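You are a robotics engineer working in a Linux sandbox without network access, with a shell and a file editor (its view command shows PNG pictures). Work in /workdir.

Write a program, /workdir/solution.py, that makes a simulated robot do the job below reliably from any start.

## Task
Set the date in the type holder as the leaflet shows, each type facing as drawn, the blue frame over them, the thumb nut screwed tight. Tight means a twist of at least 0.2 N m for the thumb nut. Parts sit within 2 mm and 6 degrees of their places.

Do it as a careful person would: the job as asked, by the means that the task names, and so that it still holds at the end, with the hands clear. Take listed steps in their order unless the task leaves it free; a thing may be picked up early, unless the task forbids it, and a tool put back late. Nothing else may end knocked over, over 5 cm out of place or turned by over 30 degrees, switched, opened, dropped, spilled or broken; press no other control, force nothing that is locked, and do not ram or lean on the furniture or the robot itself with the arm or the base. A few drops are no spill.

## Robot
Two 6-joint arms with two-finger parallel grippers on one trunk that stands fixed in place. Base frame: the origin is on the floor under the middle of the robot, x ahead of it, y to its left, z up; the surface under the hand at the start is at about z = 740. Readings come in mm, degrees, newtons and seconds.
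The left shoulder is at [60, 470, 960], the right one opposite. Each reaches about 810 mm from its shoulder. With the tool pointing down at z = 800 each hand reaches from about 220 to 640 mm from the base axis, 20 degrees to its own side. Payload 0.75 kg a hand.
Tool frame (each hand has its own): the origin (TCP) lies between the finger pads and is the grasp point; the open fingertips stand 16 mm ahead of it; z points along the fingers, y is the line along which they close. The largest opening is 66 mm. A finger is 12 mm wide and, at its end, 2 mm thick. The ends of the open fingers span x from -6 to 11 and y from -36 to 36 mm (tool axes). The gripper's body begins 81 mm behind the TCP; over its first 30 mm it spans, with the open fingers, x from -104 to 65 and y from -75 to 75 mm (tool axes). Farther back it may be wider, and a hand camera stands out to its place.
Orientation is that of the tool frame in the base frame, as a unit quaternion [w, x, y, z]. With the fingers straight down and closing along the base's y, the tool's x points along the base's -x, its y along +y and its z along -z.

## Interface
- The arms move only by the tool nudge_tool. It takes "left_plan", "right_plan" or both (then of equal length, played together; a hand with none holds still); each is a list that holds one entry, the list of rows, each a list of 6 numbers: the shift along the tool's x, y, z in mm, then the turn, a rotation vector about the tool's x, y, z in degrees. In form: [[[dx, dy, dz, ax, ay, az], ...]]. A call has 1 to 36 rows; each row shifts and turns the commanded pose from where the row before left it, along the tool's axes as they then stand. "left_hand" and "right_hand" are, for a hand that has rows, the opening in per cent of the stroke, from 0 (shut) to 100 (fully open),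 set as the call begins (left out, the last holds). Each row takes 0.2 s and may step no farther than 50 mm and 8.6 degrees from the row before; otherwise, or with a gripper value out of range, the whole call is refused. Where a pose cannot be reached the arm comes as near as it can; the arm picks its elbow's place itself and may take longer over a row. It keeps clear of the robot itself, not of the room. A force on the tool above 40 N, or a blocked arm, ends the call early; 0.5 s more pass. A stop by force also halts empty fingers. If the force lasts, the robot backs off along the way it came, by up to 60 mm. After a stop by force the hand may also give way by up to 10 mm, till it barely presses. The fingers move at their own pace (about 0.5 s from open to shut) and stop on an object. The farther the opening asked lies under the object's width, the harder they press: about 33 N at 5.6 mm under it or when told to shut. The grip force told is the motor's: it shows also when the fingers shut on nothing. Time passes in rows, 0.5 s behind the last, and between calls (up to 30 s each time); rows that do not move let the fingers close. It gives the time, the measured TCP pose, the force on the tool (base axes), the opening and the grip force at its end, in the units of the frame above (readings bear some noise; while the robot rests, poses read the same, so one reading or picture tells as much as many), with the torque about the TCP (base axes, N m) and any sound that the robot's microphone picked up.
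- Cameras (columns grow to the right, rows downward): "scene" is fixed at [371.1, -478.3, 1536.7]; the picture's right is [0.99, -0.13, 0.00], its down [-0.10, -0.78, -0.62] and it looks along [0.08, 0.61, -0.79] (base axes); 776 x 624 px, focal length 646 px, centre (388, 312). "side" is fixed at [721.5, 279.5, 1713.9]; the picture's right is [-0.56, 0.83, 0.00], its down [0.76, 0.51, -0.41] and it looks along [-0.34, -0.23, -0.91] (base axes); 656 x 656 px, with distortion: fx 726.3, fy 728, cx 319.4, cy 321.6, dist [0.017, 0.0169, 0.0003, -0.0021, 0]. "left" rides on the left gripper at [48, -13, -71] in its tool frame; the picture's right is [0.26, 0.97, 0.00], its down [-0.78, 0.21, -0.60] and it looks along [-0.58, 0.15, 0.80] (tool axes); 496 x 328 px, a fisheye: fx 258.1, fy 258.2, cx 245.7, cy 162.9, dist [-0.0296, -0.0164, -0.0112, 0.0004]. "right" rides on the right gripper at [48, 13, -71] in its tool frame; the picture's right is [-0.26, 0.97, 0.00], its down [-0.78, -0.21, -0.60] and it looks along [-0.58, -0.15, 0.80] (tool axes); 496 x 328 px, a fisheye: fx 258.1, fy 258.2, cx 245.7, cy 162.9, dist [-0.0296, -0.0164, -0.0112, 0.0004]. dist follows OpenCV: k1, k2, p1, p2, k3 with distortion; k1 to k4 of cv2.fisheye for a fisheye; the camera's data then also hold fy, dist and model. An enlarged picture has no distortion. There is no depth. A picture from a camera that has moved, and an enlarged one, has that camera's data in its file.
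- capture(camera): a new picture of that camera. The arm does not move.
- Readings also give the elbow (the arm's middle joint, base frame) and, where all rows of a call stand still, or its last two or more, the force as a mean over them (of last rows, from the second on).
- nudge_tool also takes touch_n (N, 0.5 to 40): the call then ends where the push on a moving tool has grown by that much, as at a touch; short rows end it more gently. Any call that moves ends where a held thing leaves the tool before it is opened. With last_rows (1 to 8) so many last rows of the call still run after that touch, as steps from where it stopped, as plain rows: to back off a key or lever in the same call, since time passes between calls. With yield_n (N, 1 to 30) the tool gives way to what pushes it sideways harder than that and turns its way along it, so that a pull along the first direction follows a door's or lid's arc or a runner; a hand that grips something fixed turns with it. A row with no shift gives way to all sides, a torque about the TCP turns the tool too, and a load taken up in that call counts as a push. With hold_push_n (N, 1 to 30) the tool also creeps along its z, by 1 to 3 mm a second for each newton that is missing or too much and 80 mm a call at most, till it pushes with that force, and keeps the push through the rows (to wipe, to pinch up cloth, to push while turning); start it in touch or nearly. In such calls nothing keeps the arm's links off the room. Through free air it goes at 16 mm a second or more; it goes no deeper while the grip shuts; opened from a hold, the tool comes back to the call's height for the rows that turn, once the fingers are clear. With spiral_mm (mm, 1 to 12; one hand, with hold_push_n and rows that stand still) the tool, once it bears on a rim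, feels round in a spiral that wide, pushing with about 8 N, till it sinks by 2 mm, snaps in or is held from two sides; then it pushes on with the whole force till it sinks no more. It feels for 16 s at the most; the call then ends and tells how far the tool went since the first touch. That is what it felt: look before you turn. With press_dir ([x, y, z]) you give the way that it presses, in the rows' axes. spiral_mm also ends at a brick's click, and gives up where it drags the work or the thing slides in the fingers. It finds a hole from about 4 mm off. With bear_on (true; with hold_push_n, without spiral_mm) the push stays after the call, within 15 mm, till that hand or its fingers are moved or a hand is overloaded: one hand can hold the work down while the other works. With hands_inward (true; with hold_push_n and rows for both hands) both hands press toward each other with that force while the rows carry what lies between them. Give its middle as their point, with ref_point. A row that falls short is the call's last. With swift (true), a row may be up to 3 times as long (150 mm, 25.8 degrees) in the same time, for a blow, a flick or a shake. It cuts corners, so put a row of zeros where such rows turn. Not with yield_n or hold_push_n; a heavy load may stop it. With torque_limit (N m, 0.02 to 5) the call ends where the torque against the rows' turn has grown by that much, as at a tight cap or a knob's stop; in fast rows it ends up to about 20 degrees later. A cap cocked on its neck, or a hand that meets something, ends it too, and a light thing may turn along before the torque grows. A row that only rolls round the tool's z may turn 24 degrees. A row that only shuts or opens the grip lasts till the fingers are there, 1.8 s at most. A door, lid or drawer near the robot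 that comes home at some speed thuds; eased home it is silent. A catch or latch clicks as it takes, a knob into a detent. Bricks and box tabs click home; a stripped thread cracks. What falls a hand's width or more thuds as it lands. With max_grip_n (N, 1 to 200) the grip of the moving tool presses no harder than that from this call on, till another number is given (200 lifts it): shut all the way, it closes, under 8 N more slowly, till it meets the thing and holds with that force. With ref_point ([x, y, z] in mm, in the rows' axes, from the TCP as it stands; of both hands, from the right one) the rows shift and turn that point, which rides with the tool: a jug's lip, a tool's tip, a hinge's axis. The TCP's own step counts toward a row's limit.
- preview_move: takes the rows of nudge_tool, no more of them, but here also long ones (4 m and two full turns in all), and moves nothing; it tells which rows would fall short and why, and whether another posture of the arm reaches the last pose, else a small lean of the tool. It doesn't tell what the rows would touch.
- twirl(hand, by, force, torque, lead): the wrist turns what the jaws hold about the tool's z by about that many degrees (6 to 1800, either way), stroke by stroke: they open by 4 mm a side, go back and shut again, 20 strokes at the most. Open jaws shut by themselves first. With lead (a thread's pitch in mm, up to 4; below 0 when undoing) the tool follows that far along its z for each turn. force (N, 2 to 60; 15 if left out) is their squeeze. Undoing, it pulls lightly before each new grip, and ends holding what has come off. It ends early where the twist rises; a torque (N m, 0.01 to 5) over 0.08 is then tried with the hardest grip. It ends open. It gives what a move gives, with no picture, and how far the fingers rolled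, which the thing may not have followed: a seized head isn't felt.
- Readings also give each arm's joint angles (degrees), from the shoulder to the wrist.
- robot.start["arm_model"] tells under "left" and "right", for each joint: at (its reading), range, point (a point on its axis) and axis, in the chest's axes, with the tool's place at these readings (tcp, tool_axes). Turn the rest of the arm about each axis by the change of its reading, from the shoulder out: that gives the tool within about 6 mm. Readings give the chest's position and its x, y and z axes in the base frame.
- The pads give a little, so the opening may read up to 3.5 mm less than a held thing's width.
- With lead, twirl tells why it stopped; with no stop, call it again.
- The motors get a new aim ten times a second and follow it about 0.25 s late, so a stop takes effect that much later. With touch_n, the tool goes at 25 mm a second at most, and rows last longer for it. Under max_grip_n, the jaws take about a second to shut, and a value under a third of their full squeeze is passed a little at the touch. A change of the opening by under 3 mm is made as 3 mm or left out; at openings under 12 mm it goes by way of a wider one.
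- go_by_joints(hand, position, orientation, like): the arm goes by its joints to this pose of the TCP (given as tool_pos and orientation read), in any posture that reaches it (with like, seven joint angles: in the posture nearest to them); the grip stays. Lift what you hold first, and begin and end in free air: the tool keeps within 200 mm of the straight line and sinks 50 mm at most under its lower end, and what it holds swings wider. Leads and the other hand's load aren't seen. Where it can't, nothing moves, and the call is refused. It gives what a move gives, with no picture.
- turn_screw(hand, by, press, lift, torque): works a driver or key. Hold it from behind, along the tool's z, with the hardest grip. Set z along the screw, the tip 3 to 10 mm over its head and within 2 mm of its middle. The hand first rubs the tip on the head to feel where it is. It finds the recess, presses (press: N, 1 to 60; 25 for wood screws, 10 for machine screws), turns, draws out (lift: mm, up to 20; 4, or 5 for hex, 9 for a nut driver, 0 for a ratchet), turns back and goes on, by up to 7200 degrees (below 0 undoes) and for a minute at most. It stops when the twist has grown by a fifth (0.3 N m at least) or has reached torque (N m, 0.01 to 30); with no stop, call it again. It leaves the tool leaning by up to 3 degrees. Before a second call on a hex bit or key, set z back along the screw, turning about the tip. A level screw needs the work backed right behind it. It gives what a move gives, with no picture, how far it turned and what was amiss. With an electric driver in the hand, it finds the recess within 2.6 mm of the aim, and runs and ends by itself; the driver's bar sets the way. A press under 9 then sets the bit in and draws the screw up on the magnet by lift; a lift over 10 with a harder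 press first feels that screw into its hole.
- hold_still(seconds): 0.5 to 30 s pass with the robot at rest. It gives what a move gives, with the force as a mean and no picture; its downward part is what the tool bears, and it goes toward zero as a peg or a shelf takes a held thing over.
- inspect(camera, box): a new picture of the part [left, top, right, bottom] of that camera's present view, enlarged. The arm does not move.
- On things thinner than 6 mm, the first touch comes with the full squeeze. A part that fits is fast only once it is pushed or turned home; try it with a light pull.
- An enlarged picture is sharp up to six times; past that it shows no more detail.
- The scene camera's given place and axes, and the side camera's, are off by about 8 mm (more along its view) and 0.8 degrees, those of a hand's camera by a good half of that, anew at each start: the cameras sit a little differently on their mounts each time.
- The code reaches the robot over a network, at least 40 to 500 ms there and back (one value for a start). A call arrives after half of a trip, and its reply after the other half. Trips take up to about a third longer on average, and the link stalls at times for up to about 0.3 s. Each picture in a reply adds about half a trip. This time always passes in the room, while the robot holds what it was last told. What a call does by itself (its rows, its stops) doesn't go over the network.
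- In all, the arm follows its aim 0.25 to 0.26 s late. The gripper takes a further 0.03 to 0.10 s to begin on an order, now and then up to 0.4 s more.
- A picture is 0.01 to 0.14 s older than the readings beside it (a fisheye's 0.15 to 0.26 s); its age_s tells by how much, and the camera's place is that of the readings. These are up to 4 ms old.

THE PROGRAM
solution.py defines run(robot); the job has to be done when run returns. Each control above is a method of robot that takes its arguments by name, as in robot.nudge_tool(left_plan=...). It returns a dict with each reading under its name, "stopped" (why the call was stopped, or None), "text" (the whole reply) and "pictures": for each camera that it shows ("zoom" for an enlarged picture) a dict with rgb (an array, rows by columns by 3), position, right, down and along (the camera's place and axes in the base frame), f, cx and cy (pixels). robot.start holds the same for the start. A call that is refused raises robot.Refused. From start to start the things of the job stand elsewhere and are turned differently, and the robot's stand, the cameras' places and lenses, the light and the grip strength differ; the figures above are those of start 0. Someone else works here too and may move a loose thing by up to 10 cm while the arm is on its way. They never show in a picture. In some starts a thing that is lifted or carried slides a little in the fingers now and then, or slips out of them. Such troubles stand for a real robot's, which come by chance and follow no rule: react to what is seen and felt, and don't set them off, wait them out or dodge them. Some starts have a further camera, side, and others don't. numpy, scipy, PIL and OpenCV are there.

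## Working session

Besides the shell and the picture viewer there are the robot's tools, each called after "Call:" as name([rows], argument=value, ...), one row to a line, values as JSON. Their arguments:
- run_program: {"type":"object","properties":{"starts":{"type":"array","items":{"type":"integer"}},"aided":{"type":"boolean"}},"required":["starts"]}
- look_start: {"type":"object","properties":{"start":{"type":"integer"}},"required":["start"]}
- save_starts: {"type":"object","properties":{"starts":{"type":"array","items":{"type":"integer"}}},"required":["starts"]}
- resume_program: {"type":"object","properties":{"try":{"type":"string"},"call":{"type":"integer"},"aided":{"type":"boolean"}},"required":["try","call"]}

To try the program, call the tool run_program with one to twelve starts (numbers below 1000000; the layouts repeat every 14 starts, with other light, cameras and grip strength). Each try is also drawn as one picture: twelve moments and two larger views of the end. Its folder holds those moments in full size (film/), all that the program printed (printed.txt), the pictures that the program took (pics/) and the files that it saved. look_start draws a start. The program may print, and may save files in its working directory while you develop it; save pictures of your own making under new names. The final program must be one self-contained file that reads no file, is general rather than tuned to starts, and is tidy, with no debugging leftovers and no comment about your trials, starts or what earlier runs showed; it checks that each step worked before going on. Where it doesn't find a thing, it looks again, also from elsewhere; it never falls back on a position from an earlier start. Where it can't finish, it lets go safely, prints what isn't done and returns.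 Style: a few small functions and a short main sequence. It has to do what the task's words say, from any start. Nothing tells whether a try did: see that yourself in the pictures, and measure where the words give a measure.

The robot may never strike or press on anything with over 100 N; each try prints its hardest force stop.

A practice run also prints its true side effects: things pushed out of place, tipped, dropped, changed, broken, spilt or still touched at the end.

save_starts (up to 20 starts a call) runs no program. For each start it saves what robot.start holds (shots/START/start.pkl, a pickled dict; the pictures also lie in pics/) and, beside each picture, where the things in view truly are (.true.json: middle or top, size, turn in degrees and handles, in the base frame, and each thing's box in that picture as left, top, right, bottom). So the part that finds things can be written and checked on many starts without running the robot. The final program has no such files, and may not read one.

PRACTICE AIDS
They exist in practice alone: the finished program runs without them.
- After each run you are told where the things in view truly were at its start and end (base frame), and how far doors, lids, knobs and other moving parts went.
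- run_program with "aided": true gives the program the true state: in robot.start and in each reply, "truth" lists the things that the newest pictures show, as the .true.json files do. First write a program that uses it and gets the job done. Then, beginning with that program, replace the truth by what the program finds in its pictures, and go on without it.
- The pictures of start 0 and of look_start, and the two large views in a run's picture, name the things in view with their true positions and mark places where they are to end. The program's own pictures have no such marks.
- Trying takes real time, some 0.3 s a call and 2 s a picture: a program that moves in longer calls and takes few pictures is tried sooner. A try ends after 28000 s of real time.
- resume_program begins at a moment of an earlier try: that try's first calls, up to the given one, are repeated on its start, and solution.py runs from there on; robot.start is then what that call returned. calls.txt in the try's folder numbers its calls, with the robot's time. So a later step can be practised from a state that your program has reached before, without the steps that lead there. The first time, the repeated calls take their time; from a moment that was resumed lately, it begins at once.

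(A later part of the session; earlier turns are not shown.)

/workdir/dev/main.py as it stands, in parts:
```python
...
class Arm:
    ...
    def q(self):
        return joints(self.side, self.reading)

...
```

```bash
cd /workdir; grep -n "^# ------" solution.py; sed -n 520,545p solution.py; cat dev/p5_plan.py
```

```text
32:# ---------------------------------------------------------------- poses
98:# ---------------------------------------------------------------- shapes of the things
322:# ---------------------------------------------------------------- pictures
528:# ---------------------------------------------------------------- the arms
816:# ---------------------------------------------------------------- finding the things on the table
1044:# ---------------------------------------------------------------- grasps and plans
1274:# ---------------------------------------------------------------- handling the parts
1548:# ---------------------------------------------------------------- the job
    matches = sorted(((np.corrcoef(dark, template.ravel()[::way][shown])[0, 1], glyph, way)
                      for glyph, template in TEMPLATES.items() for way in (1, -1)), reverse=True)
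    match, glyph, way = matches[0]
    if not match > max(0.6, matches[1][0] + 0.06):
        return None, pose
    return glyph, pose @ turn(z=90 - 90 * way)


# ---------------------------------------------------------------- the arms

SHOULDER = {"left": np.array([60.0, 470.0, 960.0]), "right": np.array([60.0, -470.0, 960.0])}
UPPER_ARM, ARM_BEND, FOREARM, HAND = 305.9, 11.31, 300.0, 199.8
LOWEST_ELBOW = (302.0, 48.0)  # out from the shoulder and above it
JOINT_LOW, JOINT_HIGH = np.array([-174, -103, 12, -173, 5, -174]), np.array([174, 70, 176, 173, 125, 174])
STICTION = np.array([0.27, 0.65, 0.35, 0.05, 0.0, 0.35])  # how far a motor's aim must lead before its joint moves
LEARNING = np.array([0.3, 0.4, 0.3, 0.1, 0.1, 0.2])  # the share of a joint's miss that is taken to last
STROKE, TIP = 66.0, 16.0
FOLDED, STRETCHED = (-30, 135, 0, 75, 0), (30, 85, 0, 15, 0)  # two postures for parking, without the swivel


def tool_pose(side, q):
    """The tool's pose for six joint angles: swivel, shoulder, elbow, roll, pitch, roll."""
    upper = shift(*SHOULDER[side]) @ turn(z=q[0]) @ turn(y=q[1] + ARM_BEND) @ shift(z=UPPER_ARM)
    fore = upper @ turn(y=q[2] - ARM_BEND) @ shift(z=FOREARM)
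    return fore @ turn(z=q[3]) @ turn(y=q[4]) @ turn(z=q[5]) @ shift(z=HAND)

# ---------------------------------------------------------------- grasps and plans

class Grasp(NamedTuple):
    tool: np.ndarray  # the tool's pose in the frame of the held thing
    width: float
    opening: int
    price: float
    skew: np.ndarray = np.eye(4)  # how the closing fingers turn the thing

    @property
    def approach(self):
        return self.skew @ self.tool

    @property
    def square(self):
        return np.allclose(self.skew, np.eye(4))


class Plan(NamedTuple):
    arm: Arm
    grasp: Grasp
    target: np.ndarray
    price: float


def grasps_at(point, yaws, tilts, depth, width, price=0, skew=(0, 0, 0), cant=0):
    """Grasps whose fingertips reach a depth past a point, tilted about the line along which they close.

    For the sake of reach they may also be canted toward one finger, or come askew and turn the thing as they close.
    """
    opening, skew = round(width + 15 + norm(skew) / 3.5), about(np.array(point), turn(*skew))
    return [Grasp(shift(*point) @ turn(z=yaw) @ turn(y=180 + tilt) @ turn(x=cant) @ shift(-1, 0, depth - TIP),
                  width, opening, price, skew) for yaw in yaws for tilt in tilts]


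def resting(shape, attitude):
    """A part that is turned so, with its middle over the origin and its lowest corner level with it."""
    x, y, _ = carry(attitude, [shape.middle])[0]
    return shift(-x, -y, -carry(attitude, shape.corners)[:, 2].min()) @ attitude


def type_grasps():
    """By the head or the flat sides, askew in awkward places; a fallen type also by the foot, shallowly or end to end."""
    grasps = grasps_at((0, 0, 23), (0, 180), UPRIGHT, 5.3, 19.3) + grasps_at((0, 0, 23), (0, 180), LEANING, 2, 19.3)
    grasps += grasps_at((0, 0, 16), (90, 270), UPRIGHT + LEANING + UPTURNED, 3, 15.4, 2)
    for skew, (yaw, width) in itertools.product((13, -13, 27, -27), ((0, 19.3), (90, 15.1))):
        grasps += grasps_at((0, 0, 23.5), (yaw, yaw + 180), (40, -40, 50, -50), 6, width, 30 + abs(skew), (0, 0, skew))
    grasps += grasps_at((0, 0, 7), (0, 180), UPTURNED, 2, 27.4, 10) + grasps_at((0, 0, 7), (0, 180), UPTURNED, -2.5, 27.4, 70)
    grasps += grasps_at((0, 0, 23), (0, 180), UPRIGHT + LEANING + UPTURNED, -1.5, 19.3, 80)
    for skew in (16, -16, 32, -32):
        grasps += grasps_at((0, 0, 16), (90, 270), SLANTED, 3, 15.4, 60 + abs(skew), (0, skew, 0))
        grasps += grasps_at((0, 0, 22), (0, 180), SLANTED, 2, 19.3, 60 + abs(skew), (skew, 0, 0))
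    for lie in LYING[TYPE][:4]:
        grasps += [g._replace(tool=inv(lie) @ g.tool) for g in grasps_at(lie[:3, 3] * UP, (0, 180), (0, 25, -25), 3, 29.5, 40)]
    return grasps


def frame_grasps():
    """Across the frame, or by one bar if it lies askew. The fingertips come down to its underside."""
    grasps = []
    for x, tilt, cant in itertools.product((0, 15, -15, 30, -30), (*UPRIGHT, 30, -30), (0, 2.5, -2.5)):
        height = 5 * np.sin(np.radians(abs(tilt))) + 21 * np.sin(np.radians(abs(cant)))
        grasps += grasps_at((x, 0, height), (0, 180), [tilt], 0, 41.4, abs(x) + abs(tilt) / 2 + 6 * abs(cant), cant=cant)
    for x, y, tilt, skew in itertools.product((0, 25, -25), (16, -16), (0, 15, -15, 30, -30), (0, 18, -18, 36, -36)):
        height, price = 5 * np.sin(np.radians(abs(tilt))), 40 + abs(x) + abs(tilt) / 2 + abs(skew)
        grasps += grasps_at((x, y, height), (0, 180), [tilt], 0, 9.5, price, (skew, 0, 0))
    return grasps


UPRIGHT, LEANING, UPTURNED = ([s * tilt for tilt in range(least, most + 1, 10) for s in (1, -1)[:1 + bool(tilt)]]
                              for least, most in ((0, 20), (30, 70), (80, 150)))
SLANTED = [s * tilt for tilt in (40, 55, 125, 140) for s in (1, -1)]
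# How parts may be let go on a side, and upright. A type may also be tipped so little that it rights itself.
LYING = {TYPE: [resting(TYPE, turn(x=x) @ turn(z=z)) for x in (90, 110) for z in (90, 270, 0, 180)],
         NUT: [resting(NUT, turn(x=90) @ twin) for twin in NUT.twins]}
STANDING = {TYPE: [resting(TYPE, turn(*way)) for way in ((0, 0), (0, 17), (0, -17), (25, 0), (-25, 0))], NUT: [np.eye(4)]}
GRASPS = {
    TYPE: type_grasps(),
    FRAME: frame_grasps(),
    NUT: grasps_at((0, 0, 6), range(0, 360, 30), UPRIGHT + LEANING + UPTURNED, 2.5, 27),
    HOLDER: [grasp for x in (0, 30, -30, 60, -60, 90, -90)
             for grasp in grasps_at((x, 0, 12), (0, 180), range(-50, 51, 10), 3, 47.6, abs(x) / 3)],
}
VIEWS = np.array([turn(z=yaw) @ turn(y=180 + tilt) @ shift(back / 5, 0, -back)
                  for yaw in range(0, 360, 15) for tilt in (0, 20, -20, 40, -40) for back in (110, 160, 220, 300)])
CARRY, STAND_OFF = 56.0, 55.0  # how high things are carried; from how far the hand first looks at them


def lean(tools):
    return np.degrees(np.arccos(np.clip(-tools[..., 2, 2], -1, 1)))


def strain(arm, tools, least=8):
    """A price for holding the tool at each pose and just above it; infinite with less than the least leeway."""
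    read = arm.as_read(tools)
    spare = np.minimum(leeway(arm.side, read), leeway(arm.side, shift(z=CARRY) @ read) + 6)
    price = 1.5 * np.maximum(24 - spare, 0) + 30 * np.maximum(8 - spare, 0) + 0.3 * lean(tools)
    return np.where((spare > least) & (lean(tools) < 56), price, np.inf)


def crowding(tool, gap, things):
    """A price for how near the open hand comes to things on its way in and out. It may only brush a small part."""
    hand, poses = hand_shape(round(gap)), np.array([tool @ shift(z=-back) for back in (0, 25, STAND_OFF)])
    large = clearance(hand, poses, [thing for thing in things if thing.shape not in (TYPE, NUT)]).min()
    room = min(large, clearance(hand, poses, [thing for thing in things if thing.shape in (TYPE, NUT)]).min())
    berth = clearance(hand, poses, [thing for thing in things if thing.shape is LEAFLET], 0).min()
    trespass = max(10 - clearance(BODY, tool[None], [OTHER_KIT], 0)[0], 0)
    price = 4 * max(9 - room, 0) + 60 * max(2 - room, 0) + 30 - berth + 15 * trespass
    return price if large > 2 and room > -3 else np.inf


def cheapest(plans):
    return sorted((plan for plan in plans if plan and plan.price < np.inf), key=lambda plan: plan.price)


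def viewpoint(arm, point, heading, things):
    """The best place to look at a point from, with the fingers to both sides of a heading."""
    tools = shift(*point) @ VIEWS
    prices = strain(arm, tools) + 0.2 * norm(VIEWS[:, :3, 3]) + 40 * np.abs(tools[:, :3, 1] @ heading)
    for k in np.argsort(prices)[:np.isfinite(prices).sum()]:
        if clearance(hand_shape(STROKE), tools[k:k + 1], [*things, OTHER_KIT])[0] > 25:
            return Plan(arm, None, tools[k], prices[k])


def takes(arms, thing, others):
    """The ways to take a thing, cheapest first."""
    plans, grasps = [], GRASPS.get(thing.shape, GRASPS[HOLDER])
    tools = thing.pose @ np.array([grasp.approach for grasp in grasps])
    for arm in arms:
        for grasp, tool, price in zip(grasps, tools, strain(arm, tools, 0)):
            if price < np.inf:
                price += grasp.price + crowding(tool, grasp.opening, others) + 25 * arm.setbacks[id(grasp)]
                plans.append(Plan(arm, grasp, None, price))
    return cheapest(plans)


def fittings(arms, step, holder, others):
    """The ways to fit a step's part, cheapest first. Their targets are in the holder's frame."""
    plans, seat, nut = [], holder.pose @ step.seat, step.shape is NUT
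    if nut and rolling_room(seat[None], others)[0] < 3:
        return []
    for arm, grasp, twin in itertools.product(arms, GRASPS[step.shape], step.shape.twins):
        tool = seat @ twin @ grasp.tool
        if lean(tool) < (1 if nut else 21) and grasp.width > 18 and grasp.price < 70 and strain(arm, tool) < np.inf:
            price = strain(arm, tool) + 0.7 * lean(tool) + crowding(tool, grasp.width + 8, others)
            if nut:  # the camera should look along the holder, and the wrist have some way to roll
                price += 60 * (1 - tool[:3, 0] @ seat[:3, 0]) + max(arm.joints_for(tool)[5], 0) / 20
            plans.append(Plan(arm, grasp, step.seat @ twin, price))
    return cheapest(plans)


def rolling_room(seats, others):
    """How far the hand stays from the stand, and from near the leaflet, as it rolls right round over each seat."""
    tools = seats[:, None] @ np.array(attitudes(range(0, 360, 20))) @ GRASPS[NUT][0].tool
    leaflets = [Thing(LEAFLET, thing.pose @ shift(y=-10)) for thing in others if thing.shape is LEAFLET]
    return clearance(hand_shape(40), tools.reshape(-1, 4, 4), leaflets, 0).reshape(len(seats), -1).min(1)


def direct_plans(ways_in, ways_out):
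    """The ways to take a part and fit it with the same grasp."""
    return [b._replace(price=a.price + b.price) for a in ways_in for b in ways_out if a.arm is b.arm and a.grasp is b.grasp]


def staging_plan(thing, ways_in, onward, others, spots, lie=np.eye(4)):
    """The cheapest way to set a part down, lying so, on one of the free spots where one of the onward ways can take it."""
    ways_in = [way for way in ways_in if lean(lie @ way.grasp.tool) < 56][:40]
    if not (ways_in and onward and len(spots)):
        return None
    turns, best = np.array(attitudes(range(0, 360, 20))), Plan(None, None, None, np.inf)
    poses = (np.array([shift(x, y, TABLE) for x, y, _ in spots])[:, None] @ turns).reshape(-1, 4, 4)
    places = np.repeat(spots[:, 2] + 0.03 * norm(spots[:, :2] - thing.middle[:2]), len(turns)) + 0.6 * apart(lie, np.eye(4))[1]
    places[np.abs(carry(poses, thing.shape.corners)[..., 1]).max(1) > SIDE - 40] = np.inf
    nexts = np.array([strain(way.arm, poses @ way.grasp.tool) + way.price + way.grasp.price for way in onward])
    prices = np.array([way.price + strain(way.arm, poses @ lie @ way.grasp.tool) for way in ways_in]) + places + nexts.min(0)
    for i, k in zip(*np.unravel_index(np.argsort(prices, axis=None)[:400], prices.shape)):
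        if prices[i, k] >= best.price - 3:
            break
        way, then, target = ways_in[i], onward[nexts[:, k].argmin()], poses[k] @ lie
        price = prices[i, k] + crowding(target @ way.grasp.tool, way.grasp.opening + 10, others)
        price += crowding(poses[k] @ then.grasp.tool, then.grasp.opening + 10, others)
        if price < best.price and clearance(thing.shape, target[None], others, 0)[0] > 12:
            best = way._replace(target=target, price=price)
    return best if best.arm else None


def from_above(arms, shape):
    """Plain ways to take a part up again. They are dear, since it may then have to be set down once more."""
    return [Plan(arm, GRASPS[shape][0], None, 150) for arm in arms]


def turning(arms, shape, lie, goals):
    """The ways to take a part that was let go lying so, such that it can be let go as one of the goals lies."""
    def serves(grasp):
        tools = shift(450, 0, TABLE) @ np.array(goals) @ grasp.tool
        return any(crowding(tool, grasp.opening, []) < np.inf for tool in tools if lean(tool) < 51)
    lie = resting(shape, levelled(lie, lie[:3, 3]))
    grasps = [grasp for grasp in GRASPS[shape] if lean(lie @ grasp.tool) < 51 and grasp.square and serves(grasp)]
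    return [Plan(arm, grasp._replace(tool=lie @ grasp.tool), None, 150) for arm in arms for grasp in grasps]


def between(A, B, steps):
    """Poses from A to B, both included, with the origin on a straight line."""
    twist = as_vector(B @ inv(A))[3:]
    return np.array([placed(turn(*twist * k) @ A, A[:3, 3] + (B - A)[:3, 3] * k) for k in np.linspace(0, 1, steps + 1)])


def drag_plan(arms, holder, steps, next_arms, others):
    """The cheapest way to drag the holder to where the next step can be done by its arms, best also the later ones."""
    moves = np.array(list(itertools.product(range(-195, 61, 15), range(-165, 166, 15), range(-60, 61, 12))))
    poses = np.array([placed(turn(z=a) @ holder.pose, holder.pose[:3, 3] + (x, y, 0)) for x, y, a in moves])
    prices = 0.12 * norm(moves[:, :2]) + 0.2 * np.abs(moves[:, 2])
    for k, step in enumerate(steps):
        tools = [poses @ step.seat @ turn(z=a) @ GRASPS[step.shape][0].tool for a in (0, 180)]
        price = np.min([strain(arm, tool) for arm in (arms if k else next_arms) for tool in tools], axis=0)
        prices += np.minimum(price, 40) if k else 2 * price
    prices[(np.abs(carry(poses, HOLDER.corners)[..., 1]).max(1) > SIDE) | (norm(moves) < 25)] = np.inf
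    ways, plans = takes(arms, holder, others)[:12], []
    berth = min(12, clearance(HOLDER, holder.pose[None], others, 0)[0] - 1)
    for k in np.argsort(prices)[:1500]:
        if prices[k] == np.inf or len(plans) > 40:
            break
        if min(clearance(HOLDER, poses[k:k + 1], others, 0)[0], rolling_room(poses[k:k + 1] @ STEPS[-1].seat, others)[0]) > 14:
            path = between(holder.pose, poses[k], 12)
            for way in ways if clearance(HOLDER, path, others, 0).min() > berth else ():
                tools = path @ way.grasp.tool
                price = strain(way.arm, tools).max() + max(crowding(tool, STROKE, others) for tool in tools[4::4])
                plans += cheapest([way._replace(target=poses[k], price=way.price + prices[k] + price)])
    return min(plans, key=lambda plan: plan.price, default=None)
```

```bash
cd /workdir; sed -n 60,420p dev/p6_work.py
```

```text
    note("load", shape, found, arm, picture, pose, [arm.fingers])
    if found < 0.55:
        raise Failed("the part is not in the fingers as it should be")
    arm.load.pose = inv(arm.pose) @ pose
    return Thing(shape, pose)


def take(arm, thing, plan, others):
    """Brings the open fingers round a thing, looking at it on the way, and shuts them."""
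    def tool(back):
        return thing.pose @ plan.grasp.approach @ shift(z=-back)

    def look(span, margin):
        sight(arm, thing, others, span, tool(-10)[:3, 3], min(thing.shape.radius, 70) + margin)
    planned = thing.middle
    arm.grip(plan.grasp.opening + 8)
    arm.travel(shift(z=15) @ tool(STAND_OFF), others + [thing])
    look(30, 35)
    if norm(thing.middle - planned) > 22 and strain(arm, tool(0)) + crowding(tool(0), plan.grasp.opening, others) == np.inf:
        raise Failed("a part has been moved")
    arm.glide(tool(26))
    look(7, 10)
    arm.grip(plan.grasp.opening)
    arm.settle(tool(22), 1.5)
    arm.glide(tool(3), 5)
    look(4, 8)
    for within in (0.8, 1.6):
        arm.settle(tool(0), within, tries=5)
    if apart(arm.pose, tool(0))[0] > 7 or thing.shape is FRAME and arm.pose[2, 3] > tool(0)[2, 3] + 2.8:
        raise Failed("the hand did not get to the part")
    arm.grip(0)
    note("grip", arm.gap, plan.grasp.width, as_vector(inv(tool(0)) @ arm.pose))
    if not plan.grasp.width - 2.5 < arm.gap < plan.grasp.opening - 12:
        raise Failed("the fingers did not close on the part as planned")
    seen, centred = inv(arm.pose) @ thing.pose @ plan.grasp.skew, inv(plan.grasp.tool)
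    return Thing(thing.shape, placed(centred, seen[:3, 3] * [1, 0, 1] + centred[:3, 3] * [0, 1, 0]), thing.glyph)


def fetch(arm, thing, plan, others):
    arm.setbacks[id(plan.grasp)] += 1
    arm.load, arm.origin = take(arm, thing, plan, others), thing.pose
    arm.setbacks[id(plan.grasp)] -= 1
    lift(arm)


def lift(arm):
    """Raises the load to the height at which it is carried."""
    lowest = carry(arm.pose @ arm.load.pose, arm.load.shape.corners)[:, 2].min()
    arm.glide(shift(z=max(TABLE + CARRY - lowest, 5)) @ arm.pose)


def lower(arm, pose):
    """Lowers the load slowly toward a pose; returns where its origin came to rest."""
    path = between(arm.pose, pose @ inv(arm.load.pose), int(apart(arm.pose @ arm.load.pose, pose)[0] / 2.5) + 1)
    arm.follow([arm.joints_for(tool) for tool in path[1:]], learn=False)
    return (arm.pose @ arm.load.pose)[:3, 3]


def let_go(arm, extra):
    """Opens the fingers a little and draws them back."""
    arm.relax()
    arm.grip(arm.gap + extra)
    arm.load = None
    arm.glide(arm.pose @ shift(z=-30), 6)


def set_down(arm, pose, others):
    """Carries the load to a pose on the table and leaves it there."""
    arm.travel(shift(z=CARRY) @ pose @ inv(arm.load.pose), others)
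    with contextlib.suppress(Failed):
        find_load(arm, arm.look(carry(arm.pose, [(0, 0, 14)])[0], min(arm.load.shape.radius, 70) + 8))
    arm.settle(shift(z=18) @ pose @ inv(arm.load.pose), 2.0, tries=3)
    for depth in (7, 14, 21, 28):
        above = lower(arm, shift(z=-depth) @ pose)[2] - pose[2, 3]
        note("set down", depth, above)
        if above > 4.5 - depth:
            break
    if above > 14:
        raise Failed("the part did not come down on the table")
    let_go(arm, 15)


def hover(arm, holder, seat, height, within):
    """Steers the load, by sight, to a height above its seat in the holder."""
    near = False
    for _ in range(5):
        tool = holder.pose @ shift(z=height) @ seat @ inv(arm.load.pose)
        if leeway(arm.side, arm.as_read(tool)) < -3:
            raise Failed("the seat is out of reach with the part as it lies in the fingers")
        arm.settle(tool, within, arm.load.pose[:3, 3], 5)
        if near:
            return
        sight_seat(arm, holder, seat, height, 4)
        distance, angle = apart(holder.pose @ shift(z=height) @ seat, arm.pose @ arm.load.pose)
        near = distance < 4 * within + 1 and angle < 2 * within + 1
        note("hover", height, as_vector(inv(holder.pose @ shift(z=height) @ seat) @ arm.pose @ arm.load.pose))
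    raise Failed("the hand did not come to rest over the holder")


def sight_seat(arm, holder, seat, height, span):
    point = (holder.pose @ seat)[:3, 3] + UP * (10 + height / 2)
    sight(arm, holder, [], span, point, (75 if arm.load.shape is FRAME else 46) + span)


def press_home(arm, seat):
    """Lowers the load into its seat step by step; if it catches, the hand feels round once. Tells whether it got there."""
    height, felt = (arm.pose @ arm.load.pose)[2, 3] - seat[2, 3], False
    for _ in range(9):
        before, height = height, lower(arm, shift(z=max(height - 7.5, -5)) @ seat)[2] - seat[2, 3]
        caught = height > before - 2.5
        note("press", height, as_vector(inv(seat) @ arm.pose @ arm.load.pose))
        if height < (1 if not caught else 2.2 if arm.load.shape is NUT else 4):
            return True
        if caught and felt:
            break
        if caught:
            arm.feel_round()
            x, y, z = (arm.pose @ arm.load.pose)[:3, 3]
            seat, height, felt = placed(seat, (x, y, seat[2, 3])), z - seat[2, 3], True
    return False


def fit(arm, holder, seat, others):
    """Carries the load to the holder, lowers it into its seat and lets go."""
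    shape = arm.load.shape
    entry = {TYPE: 14, FRAME: 21, NUT: 8}[shape]
    arm.travel(holder.pose @ shift(z=entry + 30) @ seat @ inv(arm.load.pose), others)
    sight_seat(arm, holder, seat, entry + 22, 30)
    hover(arm, holder, seat, entry + 22, 1.3)
    for _ in range(3):
        hover(arm, holder, seat, entry, 0.7)
        if press_home(arm, holder.pose @ seat):
            break
        arm.glide(holder.pose @ shift(z=entry + 3) @ seat @ inv(arm.load.pose), 4)
    else:
        raise Failed("the part did not go into its seat")
    if shape is NUT:
        arm.screw()
    let_go(arm, 9)


def check_seat(arm, holder, step):
    """Looks whether the part that was just let go sits in its seat."""
    shape, seat = step.shape, step.seat
    part = Thing(shape, holder.pose @ seat)
    picture = sight(arm, holder, [part], 6, part.middle, 85 if shape is FRAME else 50)
    part.pose, found = spot(picture, Thing(shape, holder.pose @ seat), 3, [arm.fingers, holder])
    note("sight", part.shape, found, arm, picture, part.pose, [arm.fingers, holder], holder.pose @ seat)
    if found < 0.5 or not sits(part, holder.pose @ seat):
        raise Failed("the part does not sit in its seat")


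def sits(part, seat):
    """Whether a part is in its seat. The nut may be anywhere along the stud."""
    aside, above, angle = {TYPE: (3, 4.5, 6), FRAME: (3, 4.5, 2), NUT: (15, 14, 30)}[part.shape]
    miss = part.middle - Thing(part.shape, seat).middle
    turned = min(apart(part.pose @ twin, seat)[1] for twin in part.shape.twins)
    return norm(miss[:2]) < aside and abs(miss[2]) < above and turned < angle


def drag(arm, holder, plan, others):
    """Slides the holder over the table to another place."""
    take(arm, holder, plan, others)
    distance, angle = apart(holder.pose, plan.target)
    path = between(holder.pose, plan.target, int(max(distance / 5, angle / 2)) + 1) @ inv(holder.pose) @ arm.pose
    arm.haul(path[1:])
    note("dragged", apart(arm.pose, path[-1]))
    let_go(arm, 18)


def grip_nut(arm, nut):
    """Winds the open hand back and grips the nut on the stud, centred and square to its lobes."""
    arm.follow(list(np.linspace(arm.q, [*arm.q[:5], -145], 5)[1:]), learn=False)
    picture = arm.look(nut.middle, 28)
    pose, found = locate(picture, NUT, nut.pose, 8, [arm.fingers], LEVEL)
    note("sight", NUT, found, arm, picture, pose, [arm.fingers], nut.pose)
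    if found < 0.45:
        raise Failed("the nut is not on the stud")
    nut.pose = levelled(pose, pose[:3, 3])
    tools = [nut.pose @ twin @ GRASPS[NUT][0].tool for twin in NUT.twins]
    arm.settle(min(tools, key=lambda tool: apart(tool, arm.pose)[1]), 0.7, tries=5)
    arm.grip(0)
    if not 24 < arm.gap < 29:
        raise Failed("the fingers did not close on the nut")


def nip_up(arm, nut):
    """Grips the nut afresh and turns it by small steps till it is tight or the fingers ride over its lobes. Returns the twist."""
    friction = arm.roll()
    grip_nut(arm, nut)
    twists, gaps = [0], [arm.gap]
    while len(twists) < 15 and max(twists) < TIGHT and gaps[-1] < min(gaps) + 0.6:
        twists.append(arm.roll() - friction)
        gaps.append(arm.gap)
    note("nip", friction, np.round(twists, 2).tolist(), gaps, arm.reply[arm.side + "_grip_force"])
    arm.grip(41)
    return max(twists)


def tighten(arm, holder, plan, others):
    """Runs the nut down stroke by stroke till it is snug, then nips it up. Tells whether it did.

    A nut that only ever spins is left in the fingers, to be taken off again.
    """
    def look(span, radius):
        point = carry(holder.pose, [(STUD_X / 2, 0, FRAME_SEAT)])[0]
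        sight(arm, holder, [Thing(NUT, holder.pose @ plan.target)], span, point, radius)
    tool = plan.target @ plan.grasp.tool
    arm.grip(41)
    arm.travel(holder.pose @ shift(z=STAND_OFF + 15) @ tool, others)
    look(30, 110)
    arm.settle(holder.pose @ shift(z=20) @ tool, 1.5)
    look(7, 80)
    nut, snug = Thing(NUT, holder.pose @ plan.target), []
    for _ in range(14):
        grip_nut(arm, nut)
        snug.append(arm.screw())
        note("stroke", nut.pose[2, 3] - holder.pose[2, 3] - NUT_SEAT, snug[-1], arm.gap, arm.q[5], arm.reading[:3, 3], arm.reply[arm.side + "_contact_force"])
        arm.grip(41)
        if snug[-1] and nip_up(arm, nut) > ENOUGH and nut.pose[2, 3] - holder.pose[2, 3] < NUT_SEAT + 4.5:
            return True
    if any(snug):
        raise Failed("the nut did not get tight")
    grip_nut(arm, nut)
    arm.load, arm.origin = Thing(NUT, inv(arm.pose) @ nut.pose), nut.pose
    return False
```

Call:
run_program(starts=[200,201,202,203,204,205,206,207,208,209,210,211])

```text
start 200: the program ran to its end; ended at 858 s after 422 calls; force stops 0; side effects: none; picture: runs/063_start200/film.png
truly, at the start (base frame, mm): type holder middle [314.0, 30.0, 761.0], turned -70.0 degrees; figure one type middle [392.0, -282.0, 755.0], turned -47.0 degrees; letter kay type middle [315.0, -251.0, 755.0], turned 9.0 degrees; figure two type middle [476.0, -405.0, 755.0], turned -103.0 degrees; figure seven type middle [553.0, 25.0, 755.0], turned 87.0 degrees; figure two type middle [417.0, -102.0, 755.0], turned -111.0 degrees; blue clamp frame middle [482.0, 244.0, 758.0], turned -59.0 degrees; thumb nut middle [604.0, 89.0, 746.0], turned 114.0 degrees; frame rest middle [482.0, 244.0, 748.0], turned -59.0 degrees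; figure five type middle [476.0, -176.0, 763.0], turned -90.0 degrees; blue dosing cup middle [515.0, 520.0, 758.0], turned -90.0 degrees; type board middle [505.0, -245.0, 744.0], turned -90.0 degrees; figure three type middle [534.0, -245.0, 763.0], turned -90.0 degrees; date type leaflet middle [766.0, 38.0, 873.0], turned -82.0 degrees; blue dosing cup middle [440.0, 565.0, 758.0], turned -90.0 degrees
truly, at the end (base frame, mm): type holder middle [307.0, 27.0, 761.0], turned -76.0 degrees; figure one type middle [315.0, -3.0, 767.0], turned -76.0 degrees; letter kay type middle [304.0, 39.0, 767.0], turned -76.0 degrees; figure two type middle [327.0, -48.0, 767.0], turned -76.0 degrees; figure seven type middle [322.0, -30.0, 767.0], turned -76.0 degrees; figure two type middle [311.0, 14.0, 767.0], turned -75.0 degrees; blue clamp frame middle [316.0, -5.0, 768.0], turned -75.0 degrees; thumb nut middle [337.0, -90.0, 776.0], turned -92.0 degrees
The date is set, the frame is on and the nut is tight.

start 201: the program ran to its end; ended at 1147 s after 607 calls; force stops 0; side effects: none; picture: runs/063_start201/film.png
truly, at the start (base frame, mm): type holder middle [485.0, 164.0, 761.0], turned -90.0 degrees; figure one type middle [610.0, 65.0, 755.0], turned 34.0 degrees; letter kay type middle [458.0, -165.0, 755.0], turned -150.0 degrees; figure two type middle [345.0, -30.0, 755.0], turned -138.0 degrees; figure seven type middle [562.0, 134.0, 755.0], turned 158.0 degrees; figure two type middle [647.0, -184.0, 755.0], turned 3.0 degrees; blue clamp frame middle [582.0, 358.0, 758.0], turned -104.0 degrees; thumb nut middle [382.0, 151.0, 746.0], turned 63.0 degrees; figure five type middle [526.0, -76.0, 763.0], turned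 -90.0 degrees; type board middle [555.0, -145.0, 744.0], turned -90.0 degrees; figure three type middle [584.0, -145.0, 763.0], turned -90.0 degrees; frame rest middle [582.0, 358.0, 748.0], turned -104.0 degrees; blue dosing cup middle [565.0, 620.0, 758.0], turned -90.0 degrees; steel hopper middle [675.0, 600.0, 786.0], turned -90.0 degrees; blue dosing cup middle [490.0, 665.0, 758.0], turned -90.0 degrees; date type leaflet middle [807.0, 155.0, 873.0], turned -108.0 degrees
truly, at the end (base frame, mm): type holder middle [453.0, 192.0, 761.0], turned -100.0 degrees; figure one type middle [448.0, 161.0, 767.0], turned -99.0 degrees; letter kay type middle [455.0, 204.0, 767.0], turned -99.0 degrees; figure two type middle [441.0, 117.0, 767.0], turned -100.0 degrees; figure seven type middle [444.0, 135.0, 767.0], turned -99.0 degrees; figure two type middle [451.0, 180.0, 767.0], turned -99.0 degrees; blue clamp frame middle [448.0, 160.0, 768.0], turned 81.0 degrees; thumb nut middle [433.0, 73.0, 776.0], turned -81.0 degrees
Setback: the nut is not on the stud.
The date is set, the frame is on and the nut is tight.

start 202: the program ran to its end; ended at 1010 s after 419 calls; force stops 0; side effects: none; picture: runs/063_start202/film.png
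truly, at the start (base frame, mm): type holder middle [418.0, 153.0, 761.0], turned -178.0 degrees; figure one type middle [438.0, 33.0, 755.0], turned -66.0 degrees; letter kay type middle [297.0, -36.0, 755.0], turned -87.0 degrees; figure two type middle [616.0, -165.0, 755.0], turned -132.0 degrees; figure seven type middle [336.0, -131.0, 755.0], turned -86.0 degrees; figure two type middle [553.0, 19.0, 755.0], turned 106.0 degrees; blue clamp frame middle [440.0, 383.0, 758.0], turned -96.0 degrees; thumb nut middle [512.0, 88.0, 746.0], turned 104.0 degrees; frame rest middle [440.0, 383.0, 748.0], turned -96.0 degrees; figure five type middle [476.0, -126.0, 763.0], turned -90.0 degrees; type board middle [505.0, -195.0, 744.0], turned -90.0 degrees; figure three type middle [534.0, -195.0, 763.0], turned -90.0 degrees; blue dosing cup middle [515.0, 570.0, 758.0], turned -90.0 degrees; steel hopper middle [625.0, 550.0, 786.0], turned -90.0 degrees; blue dosing cup middle [440.0, 615.0, 758.0], turned -90.0 degrees; date type leaflet middle [777.0, 108.0, 873.0], turned -86.0 degrees
truly, at the end (base frame, mm): type holder middle [418.0, 162.0, 761.0], turned 175.0 degrees; figure one type middle [386.0, 165.0, 767.0], turned 175.0 degrees; letter kay type middle [429.0, 161.0, 767.0], turned 175.0 degrees; figure two type middle [341.0, 169.0, 767.0], turned 175.0 degrees; figure seven type middle [360.0, 167.0, 767.0], turned 175.0 degrees; figure two type middle [405.0, 164.0, 767.0], turned 175.0 degrees; blue clamp frame middle [386.0, 165.0, 768.0], turned 175.0 degrees; thumb nut middle [298.0, 173.0, 776.0], turned -79.0 degrees; frame rest middle [440.0, 383.0, 748.0], turned -96.0 degrees
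The date is set, the frame is on and the nut is tight.

start 203: the program ran to its end; ended at 1020 s after 508 calls; force stops 0; side effects: none; picture: runs/063_start203/film.png
truly, at the start (base frame, mm): type holder middle [437.0, -65.0, 761.0], turned 173.0 degrees; figure one type middle [616.0, -64.0, 755.0], turned -126.0 degrees; letter kay type middle [720.0, -342.0, 755.0], turned -102.0 degrees; figure two type middle [417.0, -210.0, 755.0], turned 50.0 degrees; figure seven type middle [542.0, 8.0, 755.0], turned -83.0 degrees; figure two type middle [336.0, -244.0, 755.0], turned 110.0 degrees; blue clamp frame middle [567.0, 224.0, 758.0], turned -115.0 degrees; thumb nut middle [335.0, 135.0, 746.0], turned -64.0 degrees; figure five type middle [526.0, -226.0, 763.0], turned -90.0 degrees; type board middle [555.0, -295.0, 744.0], turned -90.0 degrees; figure three type middle [584.0, -295.0, 763.0], turned -90.0 degrees; frame rest middle [567.0, 224.0, 748.0], turned -115.0 degrees
truly, at the end (base frame, mm): type holder middle [436.0, -58.0, 761.0], turned 168.0 degrees; figure one type middle [405.0, -52.0, 767.0], turned 168.0 degrees; letter kay type middle [448.0, -60.0, 767.0], turned 168.0 degrees; figure two type middle [360.0, -42.0, 767.0], turned 168.0 degrees; figure seven type middle [379.0, -46.0, 767.0], turned 168.0 degrees; figure two type middle [423.0, -55.0, 767.0], turned 168.0 degrees; blue clamp frame middle [405.0, -52.0, 768.0], turned 168.0 degrees; thumb nut middle [318.0, -33.0, 776.0], turned -57.0 degrees
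Setback: a part has been moved.
The date is set, the frame is on and the nut is tight.

start 204: the program ran to its end; ended at 1216 s after 618 calls; force stops 0; side effects: none; picture: runs/063_start204/film.png
truly, at the start (base frame, mm): type holder middle [396.0, 105.0, 761.0], turned 49.0 degrees; figure one type middle [381.0, -76.0, 755.0], turned -99.0 degrees; letter kay type middle [594.0, -41.0, 755.0], turned 102.0 degrees; figure two type middle [306.0, -313.0, 755.0], turned 60.0 degrees; figure seven type middle [626.0, -163.0, 755.0], turned 73.0 degrees; figure two type middle [332.0, -100.0, 755.0], turned 51.0 degrees; blue clamp frame middle [504.0, 365.0, 758.0], turned -79.0 degrees; thumb nut middle [598.0, 171.0, 746.0], turned -5.0 degrees; figure five type middle [476.0, -176.0, 763.0], turned -90.0 degrees; type board middle [505.0, -245.0, 744.0], turned -90.0 degrees; figure three type middle [534.0, -245.0, 763.0], turned -90.0 degrees; frame rest middle [504.0, 365.0, 748.0], turned -79.0 degrees
truly, at the end (base frame, mm): type holder middle [390.0, 113.0, 761.0], turned 56.0 degrees; figure one type middle [408.0, 139.0, 767.0], turned 56.0 degrees; letter kay type middle [383.0, 103.0, 767.0], turned 56.0 degrees; figure two type middle [397.0, 125.0, 767.0], turned 56.0 degrees; figure seven type middle [423.0, 162.0, 767.0], turned 56.0 degrees; figure two type middle [433.0, 177.0, 767.0], turned 56.0 degrees; blue clamp frame middle [409.0, 140.0, 768.0], turned -124.0 degrees; thumb nut middle [458.0, 213.0, 776.0], turned 9.0 degrees; figure five type middle [476.0, -176.0, 763.0], turned -90.0 degrees
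Setback: the nut is not on the stud.
The date is set, the frame is on and the nut is tight.

start 205: the program ran to its end; ended at 1338 s after 604 calls; force stops 0; side effects: none; picture: runs/063_start205/film.png
truly, at the start (base frame, mm): type holder middle [364.0, 33.0, 761.0], turned -38.0 degrees; figure one type middle [378.0, -284.0, 755.0], turned -28.0 degrees; letter kay type middle [380.0, -160.0, 755.0], turned 104.0 degrees; figure two type middle [556.0, -165.0, 748.0], turned 50.0 degrees; figure seven type middle [690.0, -238.0, 755.0], turned 144.0 degrees; figure two type middle [575.0, -102.0, 755.0], turned 98.0 degrees; blue clamp frame middle [476.0, 260.0, 758.0], turned -62.0 degrees; thumb nut middle [566.0, 74.0, 746.0], turned 131.0 degrees; figure five type middle [488.0, -207.0, 763.0], turned -91.0 degrees; frame rest middle [476.0, 260.0, 748.0], turned -62.0 degrees; type board middle [516.0, -276.0, 744.0], turned -91.0 degrees; figure three type middle [545.0, -276.0, 763.0], turned -91.0 degrees; date type leaflet middle [746.0, 21.0, 873.0], turned -86.0 degrees
truly, at the end (base frame, mm): type holder middle [358.0, 24.0, 761.0], turned -46.0 degrees; figure one type middle [380.0, 2.0, 767.0], turned -46.0 degrees; letter kay type middle [350.0, 32.0, 767.0], turned -46.0 degrees; figure two type middle [368.0, 14.0, 767.0], turned -46.0 degrees; figure seven type middle [399.0, -18.0, 767.0], turned -46.0 degrees; figure two type middle [412.0, -31.0, 767.0], turned -46.0 degrees; blue clamp frame middle [381.0, 0.0, 768.0], turned 134.0 degrees; thumb nut middle [442.0, -63.0, 776.0], turned -88.0 degrees; frame rest middle [476.0, 260.0, 748.0], turned -62.0 degrees
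Setback: the right arm was stopped: stopped in row 7 (right hand): the held thing left the tool; the commanded pose is now the measured one.
Setback: the right arm was stopped: stopped in row 6 (right hand): the held thing left the tool; the commanded pose is now the measured one.
The date is set, the frame is on and the nut is tight.

start 206: the program ran to its end; ended at 865 s after 462 calls; force stops 0; side effects: none; picture: runs/063_start206/film.png
truly, at the start (base frame, mm): type holder middle [418.0, 161.0, 761.0], turned -179.0 degrees; figure one type middle [411.0, -216.0, 755.0], turned -26.0 degrees; letter kay type middle [611.0, -264.0, 755.0], turned 32.0 degrees; figure two type middle [391.0, 66.0, 755.0], turned 106.0 degrees; figure seven type middle [474.0, -290.0, 755.0], turned -112.0 degrees; figure two type middle [289.0, -65.0, 755.0], turned -143.0 degrees; blue clamp frame middle [536.0, 398.0, 758.0], turned -77.0 degrees; thumb nut middle [440.0, 47.0, 746.0], turned -106.0 degrees; figure five type middle [476.0, -76.0, 763.0], turned -90.0 degrees; type board middle [505.0, -145.0, 744.0], turned -90.0 degrees; figure three type middle [534.0, -145.0, 763.0], turned -90.0 degrees; frame rest middle [536.0, 398.0, 748.0], turned -77.0 degrees
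truly, at the end (base frame, mm): type holder middle [417.0, 168.0, 761.0], turned 176.0 degrees; figure one type middle [386.0, 170.0, 767.0], turned 176.0 degrees; letter kay type middle [429.0, 167.0, 767.0], turned 176.0 degrees; figure two type middle [340.0, 174.0, 767.0], turned 176.0 degrees; figure seven type middle [358.0, 172.0, 767.0], turned 175.0 degrees; figure two type middle [404.0, 169.0, 767.0], turned 176.0 degrees; blue clamp frame middle [385.0, 170.0, 768.0], turned -4.0 degrees; thumb nut middle [297.0, 176.0, 776.0], turned 143.0 degrees
The date is set, the frame is on and the nut is tight.

start 207: the program ran to its end; ended at 1236 s after 633 calls; force stops 0; side effects: none; picture: runs/063_start207/film.png
truly, at the start (base frame, mm): type holder middle [560.0, 44.0, 761.0], turned -13.0 degrees; figure one type middle [614.0, -46.0, 755.0], turned 31.0 degrees; letter kay type middle [435.0, -98.0, 755.0], turned -99.0 degrees; figure two type middle [473.0, -401.0, 755.0], turned 85.0 degrees; figure seven type middle [415.0, -235.0, 755.0], turned 119.0 degrees; figure two type middle [762.0, -324.0, 755.0], turned 146.0 degrees; blue clamp frame middle [609.0, 291.0, 758.0], turned -108.0 degrees; thumb nut middle [414.0, 241.0, 746.0], turned 116.0 degrees; figure five type middle [576.0, -226.0, 763.0], turned -90.0 degrees; type board middle [605.0, -295.0, 744.0], turned -90.0 degrees; figure three type middle [634.0, -295.0, 763.0], turned -90.0 degrees; frame rest middle [609.0, 291.0, 748.0], turned -108.0 degrees
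truly, at the end (base frame, mm): type holder middle [402.0, 128.0, 761.0], turned 11.0 degrees; figure one type middle [433.0, 134.0, 767.0], turned 11.0 degrees; letter kay type middle [391.0, 125.0, 767.0], turned 11.0 degrees; figure two type middle [478.0, 143.0, 767.0], turned 11.0 degrees; figure seven type middle [460.0, 139.0, 767.0], turned 11.0 degrees; figure two type middle [415.0, 130.0, 767.0], turned 11.0 degrees; blue clamp frame middle [435.0, 134.0, 768.0], turned 11.0 degrees; thumb nut middle [521.0, 151.0, 776.0], turned 25.0 degrees
The date is set, the frame is on and the nut is tight.

start 208: the program ran to its end; ended at 973 s after 453 calls; force stops 0; side effects: none; picture: runs/063_start208/film.png
truly, at the start (base frame, mm): type holder middle [415.0, 31.0, 761.0], turned -158.0 degrees; figure one type middle [493.0, -136.0, 755.0], turned -7.0 degrees; letter kay type middle [396.0, -214.0, 755.0], turned -149.0 degrees; figure two type middle [664.0, -353.0, 755.0], turned 86.0 degrees; figure seven type middle [329.0, -255.0, 755.0], turned -103.0 degrees; figure two type middle [615.0, 28.0, 755.0], turned -117.0 degrees; blue clamp frame middle [611.0, 197.0, 758.0], turned -81.0 degrees; thumb nut middle [480.0, 219.0, 746.0], turned 110.0 degrees; figure five type middle [526.0, -226.0, 763.0], turned -90.0 degrees; figure three type middle [584.0, -295.0, 763.0], turned -90.0 degrees; type board middle [555.0, -295.0, 744.0], turned -90.0 degrees; frame rest middle [611.0, 197.0, 748.0], turned -81.0 degrees
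truly, at the end (base frame, mm): type holder middle [411.0, 39.0, 761.0], turned -165.0 degrees; figure one type middle [381.0, 31.0, 767.0], turned -166.0 degrees; letter kay type middle [423.0, 42.0, 767.0], turned -165.0 degrees; figure two type middle [337.0, 19.0, 767.0], turned -165.0 degrees; figure seven type middle [355.0, 24.0, 767.0], turned -165.0 degrees; figure two type middle [399.0, 35.0, 767.0], turned -165.0 degrees; blue clamp frame middle [380.0, 30.0, 768.0], turned -165.0 degrees; thumb nut middle [295.0, 9.0, 776.0], turned 147.0 degrees
The date is set, the frame is on and the nut is tight.

start 209: the program ran to its end; ended at 1096 s after 488 calls; force stops 0; side effects: none; picture: runs/063_start209/film.png
truly, at the start (base frame, mm): type holder middle [441.0, -80.0, 761.0], turned 7.0 degrees; figure one type middle [487.0, -427.0, 755.0], turned -7.0 degrees; letter kay type middle [290.0, -452.0, 755.0], turned 126.0 degrees; figure two type middle [378.0, -166.0, 755.0], turned 11.0 degrees; figure seven type middle [620.0, -132.0, 755.0], turned -26.0 degrees; figure two type middle [462.0, -160.0, 755.0], turned -139.0 degrees; blue clamp frame middle [568.0, 164.0, 758.0], turned -118.0 degrees; thumb nut middle [448.0, 263.0, 746.0], turned -135.0 degrees; figure five type middle [476.0, -226.0, 763.0], turned -90.0 degrees; figure three type middle [534.0, -295.0, 763.0], turned -90.0 degrees; type board middle [505.0, -295.0, 744.0], turned -90.0 degrees
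truly, at the end (base frame, mm): type holder middle [394.0, -127.0, 761.0], turned 5.0 degrees; figure one type middle [426.0, -125.0, 767.0], turned 5.0 degrees; letter kay type middle [383.0, -128.0, 767.0], turned 5.0 degrees; figure two type middle [408.0, -126.0, 767.0], turned 5.0 degrees; figure seven type middle [453.0, -123.0, 767.0], turned 5.0 degrees; figure two type middle [471.0, -120.0, 767.0], turned 5.0 degrees; blue clamp frame middle [427.0, -125.0, 768.0], turned 5.0 degrees; thumb nut middle [514.0, -117.0, 776.0], turned 16.0 degrees; figure five type middle [476.0, -226.0, 763.0], turned -90.0 degrees
The date is set, the frame is on and the nut is tight.

start 210: the program ran to its end; ended at 1072 s after 473 calls; force stops 0; side effects: none; picture: runs/063_start210/film.png
truly, at the start (base frame, mm): type holder middle [415.0, 55.0, 761.0], turned 174.0 degrees; figure one type middle [605.0, -212.0, 755.0], turned -118.0 degrees; letter kay type middle [422.0, -40.0, 755.0], turned 62.0 degrees; figure two type middle [591.0, -92.0, 755.0], turned 170.0 degrees; figure seven type middle [472.0, 137.0, 755.0], turned 54.0 degrees; figure two type middle [335.0, -227.0, 755.0], turned -83.0 degrees; blue clamp frame middle [455.0, 361.0, 758.0], turned -74.0 degrees; thumb nut middle [604.0, 59.0, 746.0], turned -75.0 degrees; figure five type middle [476.0, -76.0, 763.0], turned -90.0 degrees; type board middle [505.0, -145.0, 744.0], turned -90.0 degrees; figure three type middle [534.0, -145.0, 763.0], turned -90.0 degrees; frame rest middle [455.0, 361.0, 748.0], turned -74.0 degrees
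truly, at the end (base frame, mm): type holder middle [413.0, 62.0, 761.0], turned 168.0 degrees; figure one type middle [382.0, 69.0, 767.0], turned 168.0 degrees; letter kay type middle [425.0, 60.0, 767.0], turned 168.0 degrees; figure two type middle [401.0, 64.0, 767.0], turned 168.0 degrees; figure seven type middle [356.0, 74.0, 767.0], turned 168.0 degrees; figure two type middle [338.0, 78.0, 767.0], turned 169.0 degrees; blue clamp frame middle [381.0, 68.0, 768.0], turned -12.0 degrees; thumb nut middle [295.0, 86.0, 776.0], turned 31.0 degrees; frame rest middle [455.0, 361.0, 748.0], turned -74.0 degrees
The date is set, the frame is on and the nut is tight.

start 211: the program ran to its end; ended at 1257 s after 614 calls; force stops 0; side effects: none; picture: runs/063_start211/film.png
truly, at the start (base frame, mm): type holder middle [341.0, 176.0, 761.0], turned 75.0 degrees; figure one type middle [517.0, -346.0, 748.0], turned 115.0 degrees; letter kay type middle [692.0, -298.0, 755.0], turned 157.0 degrees; figure two type middle [348.0, -372.0, 755.0], turned 0.0 degrees; figure seven type middle [435.0, -176.0, 760.0], turned -122.0 degrees; figure two type middle [291.0, -31.0, 755.0], turned -166.0 degrees; blue clamp frame middle [507.0, 304.0, 758.0], turned -86.0 degrees; thumb nut middle [540.0, 108.0, 746.0], turned -6.0 degrees; figure five type middle [481.0, -154.0, 763.0], turned -102.0 degrees; type board middle [496.0, -227.0, 744.0], turned -102.0 degrees; figure three type middle [524.0, -233.0, 763.0], turned -102.0 degrees; frame rest middle [507.0, 304.0, 748.0], turned -86.0 degrees; date type leaflet middle [719.0, -41.0, 873.0], turned -88.0 degrees
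truly, at the end (base frame, mm): type holder middle [335.0, 179.0, 761.0], turned 80.0 degrees; figure one type middle [340.0, 210.0, 767.0], turned 80.0 degrees; letter kay type middle [332.0, 167.0, 767.0], turned 80.0 degrees; figure two type middle [337.0, 192.0, 767.0], turned 80.0 degrees; figure seven type middle [345.0, 237.0, 767.0], turned 80.0 degrees; figure two type middle [348.0, 255.0, 767.0], turned 80.0 degrees; blue clamp frame middle [341.0, 210.0, 768.0], turned 80.0 degrees; thumb nut middle [355.0, 298.0, 776.0], turned 125.0 degrees
Setback: a part is not where it was.
The date is set, the frame is on and the nut is tight.
```

```bash
cd /workdir; ls runs/063_start200; tail -12 runs/063_start200/calls.txt | cut -c1-260; grep -h "nip" runs/062_*/log.txt | cut -c1-220
cat > chk.py <<'EOF'
import numpy as np
# holder (x,y,yaw); types 2,7,1,2,K; frame; nut
E={200:[(307,27,-76),(327,-48,-76),(322,-30,-76),(315,-3,-76),(311,14,-75),(304,39,-76),(316,-5,-75),(337,-90)],
201:[(453,192,-100),(441,117,-100),(444,135,-99),(448,161,-99),(451,180,-99),(455,204,-99),(448,160,81),(433,73)],
202:[(418,162,175),(341,169,175),(360,167,175),(386,165,175),(405,164,175),(429,161,175),(386,165,175),(298,173)],
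203:[(436,-58,168),(360,-42,168),(379,-46,168),(405,-52,168),(423,-55,168),(448,-60,168),(405,-52,168),(318,-33)],
204:[(390,113,56),(433,177,56),(423,162,56),(408,139,56),(397,125,56),(383,103,56),(409,140,-124),(458,213)],
205:[(358,24,-46),(412,-31,-46),(399,-18,-46),(380,2,-46),(368,14,-46),(350,32,-46),(381,0,134),(442,-63)],
206:[(417,168,176),(340,174,176),(358,172,175),(386,170,176),(404,169,176),(429,167,176),(385,170,-4),(297,176)],
207:[(402,128,11),(478,143,11),(460,139,11),(433,134,11),(415,130,11),(391,125,11),(435,134,11),(521,151)],
208:[(411,39,-165),(337,19,-165),(355,24,-165),(381,31,-166),(399,35,-165),(423,42,-165),(380,30,-165),(295,9)],
209:[(394,-127,5),(471,-120,5),(453,-123,5),(426,-125,5),(408,-126,5),(383,-128,5),(427,-125,5),(514,-117)],
210:[(413,62,168),(338,78,169),(356,74,168),(382,69,168),(401,64,168),(425,60,168),(381,68,-12),(295,86)],
211:[(335,179,80),(348,255,80),(345,237,80),(340,210,80),(337,192,80),(332,167,80),(341,210,80),(355,298)]}
X=np.array([44.5,26,-1.05,-19.6,-44.6,0,88])+32.5
for s,(h,*p) in E.items():
    a=np.radians(h[2]);u=np.array([np.cos(a),np.sin(a)])
    d=[np.hypot(*(np.array(q[:2])-h[:2]-u*x)) for q,x in zip(p,X)]
    print(s,np.round(d,1),[ (q[2]-h[2]+180)%360-180 for q in p[:5]],(p[5][2]-h[2]+90)%180-90)
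EOF
python3 chk.py; ls runs/063_start200/film | tail -4
```

```text
calls.txt
film
film.png
pics
printed.txt
solution.py
411 835.4 s nudge_tool
412 837.1 s nudge_tool
413 838.8 s nudge_tool
414 840.6 s nudge_tool
415 842.3 s nudge_tool
416 844.0 s nudge_tool
417 845.7 s nudge_tool
418 847.4 s nudge_tool
419 849.4 s nudge_tool
420 850.3 s go_by_joints
421 852.2 s nudge_tool
422 857.6 s nudge_tool
[563] nip 0.05 [0.0, 0.23, 0.32, 0.44] [25.8, 25.8, 25.8, 25.8] 33.30
[575] nip 0.11 [0.0, 0.12, 0.12, 0.04, 0.13, -0.01, -0.11, -0.11, 0.1, 0.37, 0.43] [26.8, 26.8, 26.7, 26.6, 26.4, 26.0, 25.5, 25.2, 24.9, 24.9, 24.9] 32.90
[492] nip 0.08 [0.0, 0.14, 0.1, 0.04, 0.05, 0.03, -0.11, 0.01, 0.23, 0.38] [26.7, 26.7, 26.7, 26.4, 26.4, 26.0, 25.4, 25.1, 24.8, 24.8] 31.90
[540] nip 0.05 [0.0, -0.08, 0.09, 0.25, 0.27, 0.31, 0.39] [26.0, 25.5, 25.2, 25.0, 25.0, 25.0, 25.2] 26.10
[496] nip 0.07 [0.0, 0.17, 0.14, 0.1, 0.08, -0.01, -0.03, -0.07, 0.19, 0.25, 0.34, 0.4] [26.9, 26.9, 26.9, 26.7, 26.5, 26.0, 25.5, 25.1, 24.8, 24.8, 25.1, 25.1] 31.00
200 [1.4 0.9 0.6 1.  0.3 1.2 0.9] [0, 0, 0, 1, 0] 1
201 [1.6 1.3 0.5 0.7 0.1 0.6 1. ] [0, 1, 1, 1, 1] 1
202 [0.4 0.3 0.7 0.9 1.1 0.4 0.5] [0, 0, 0, 0, 0] 0
203 [0.7 0.3 0.6 0.5 0.5 1.1 0.1] [0, 0, 0, 0, 0] 0
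204 [0.2 0.6 0.4 1.3 0.2 0.8 0.6] [0, 0, 0, 0, 0] 0
205 [0.6 0.4 0.6 1.3 0.8 0.8 0.4] [0, 0, 0, 0, 0] 0
206 [0.7 0.6 0.4 0.2 0.2 0.5 0.5] [0, -1, 0, 0, 0] 0
207 [0.5 0.6 0.1 0.6 1.1 1.1 0.7] [0, 0, 0, 0, 0] 0
208 [0.4 0.5 0.4 0.8 0.3 0.7 1.3] [0, 0, -1, 0, 0] 0
209 [0.4 1.3 1.  1.2 1.1 1.  0.5] [0, 0, 0, 0, 0] 0
210 [0.3 0.3 0.5 0.9 0.5 0.8 1.1] [1, 0, 0, 0, 0] 0
211 [0.4 0.4 0.5 0.4 0.9 1.1 1. ] [0, 0, 0, 0, 0] 0
08_526s.png
09_585s.png
10_734s.png
11_858s.png
```

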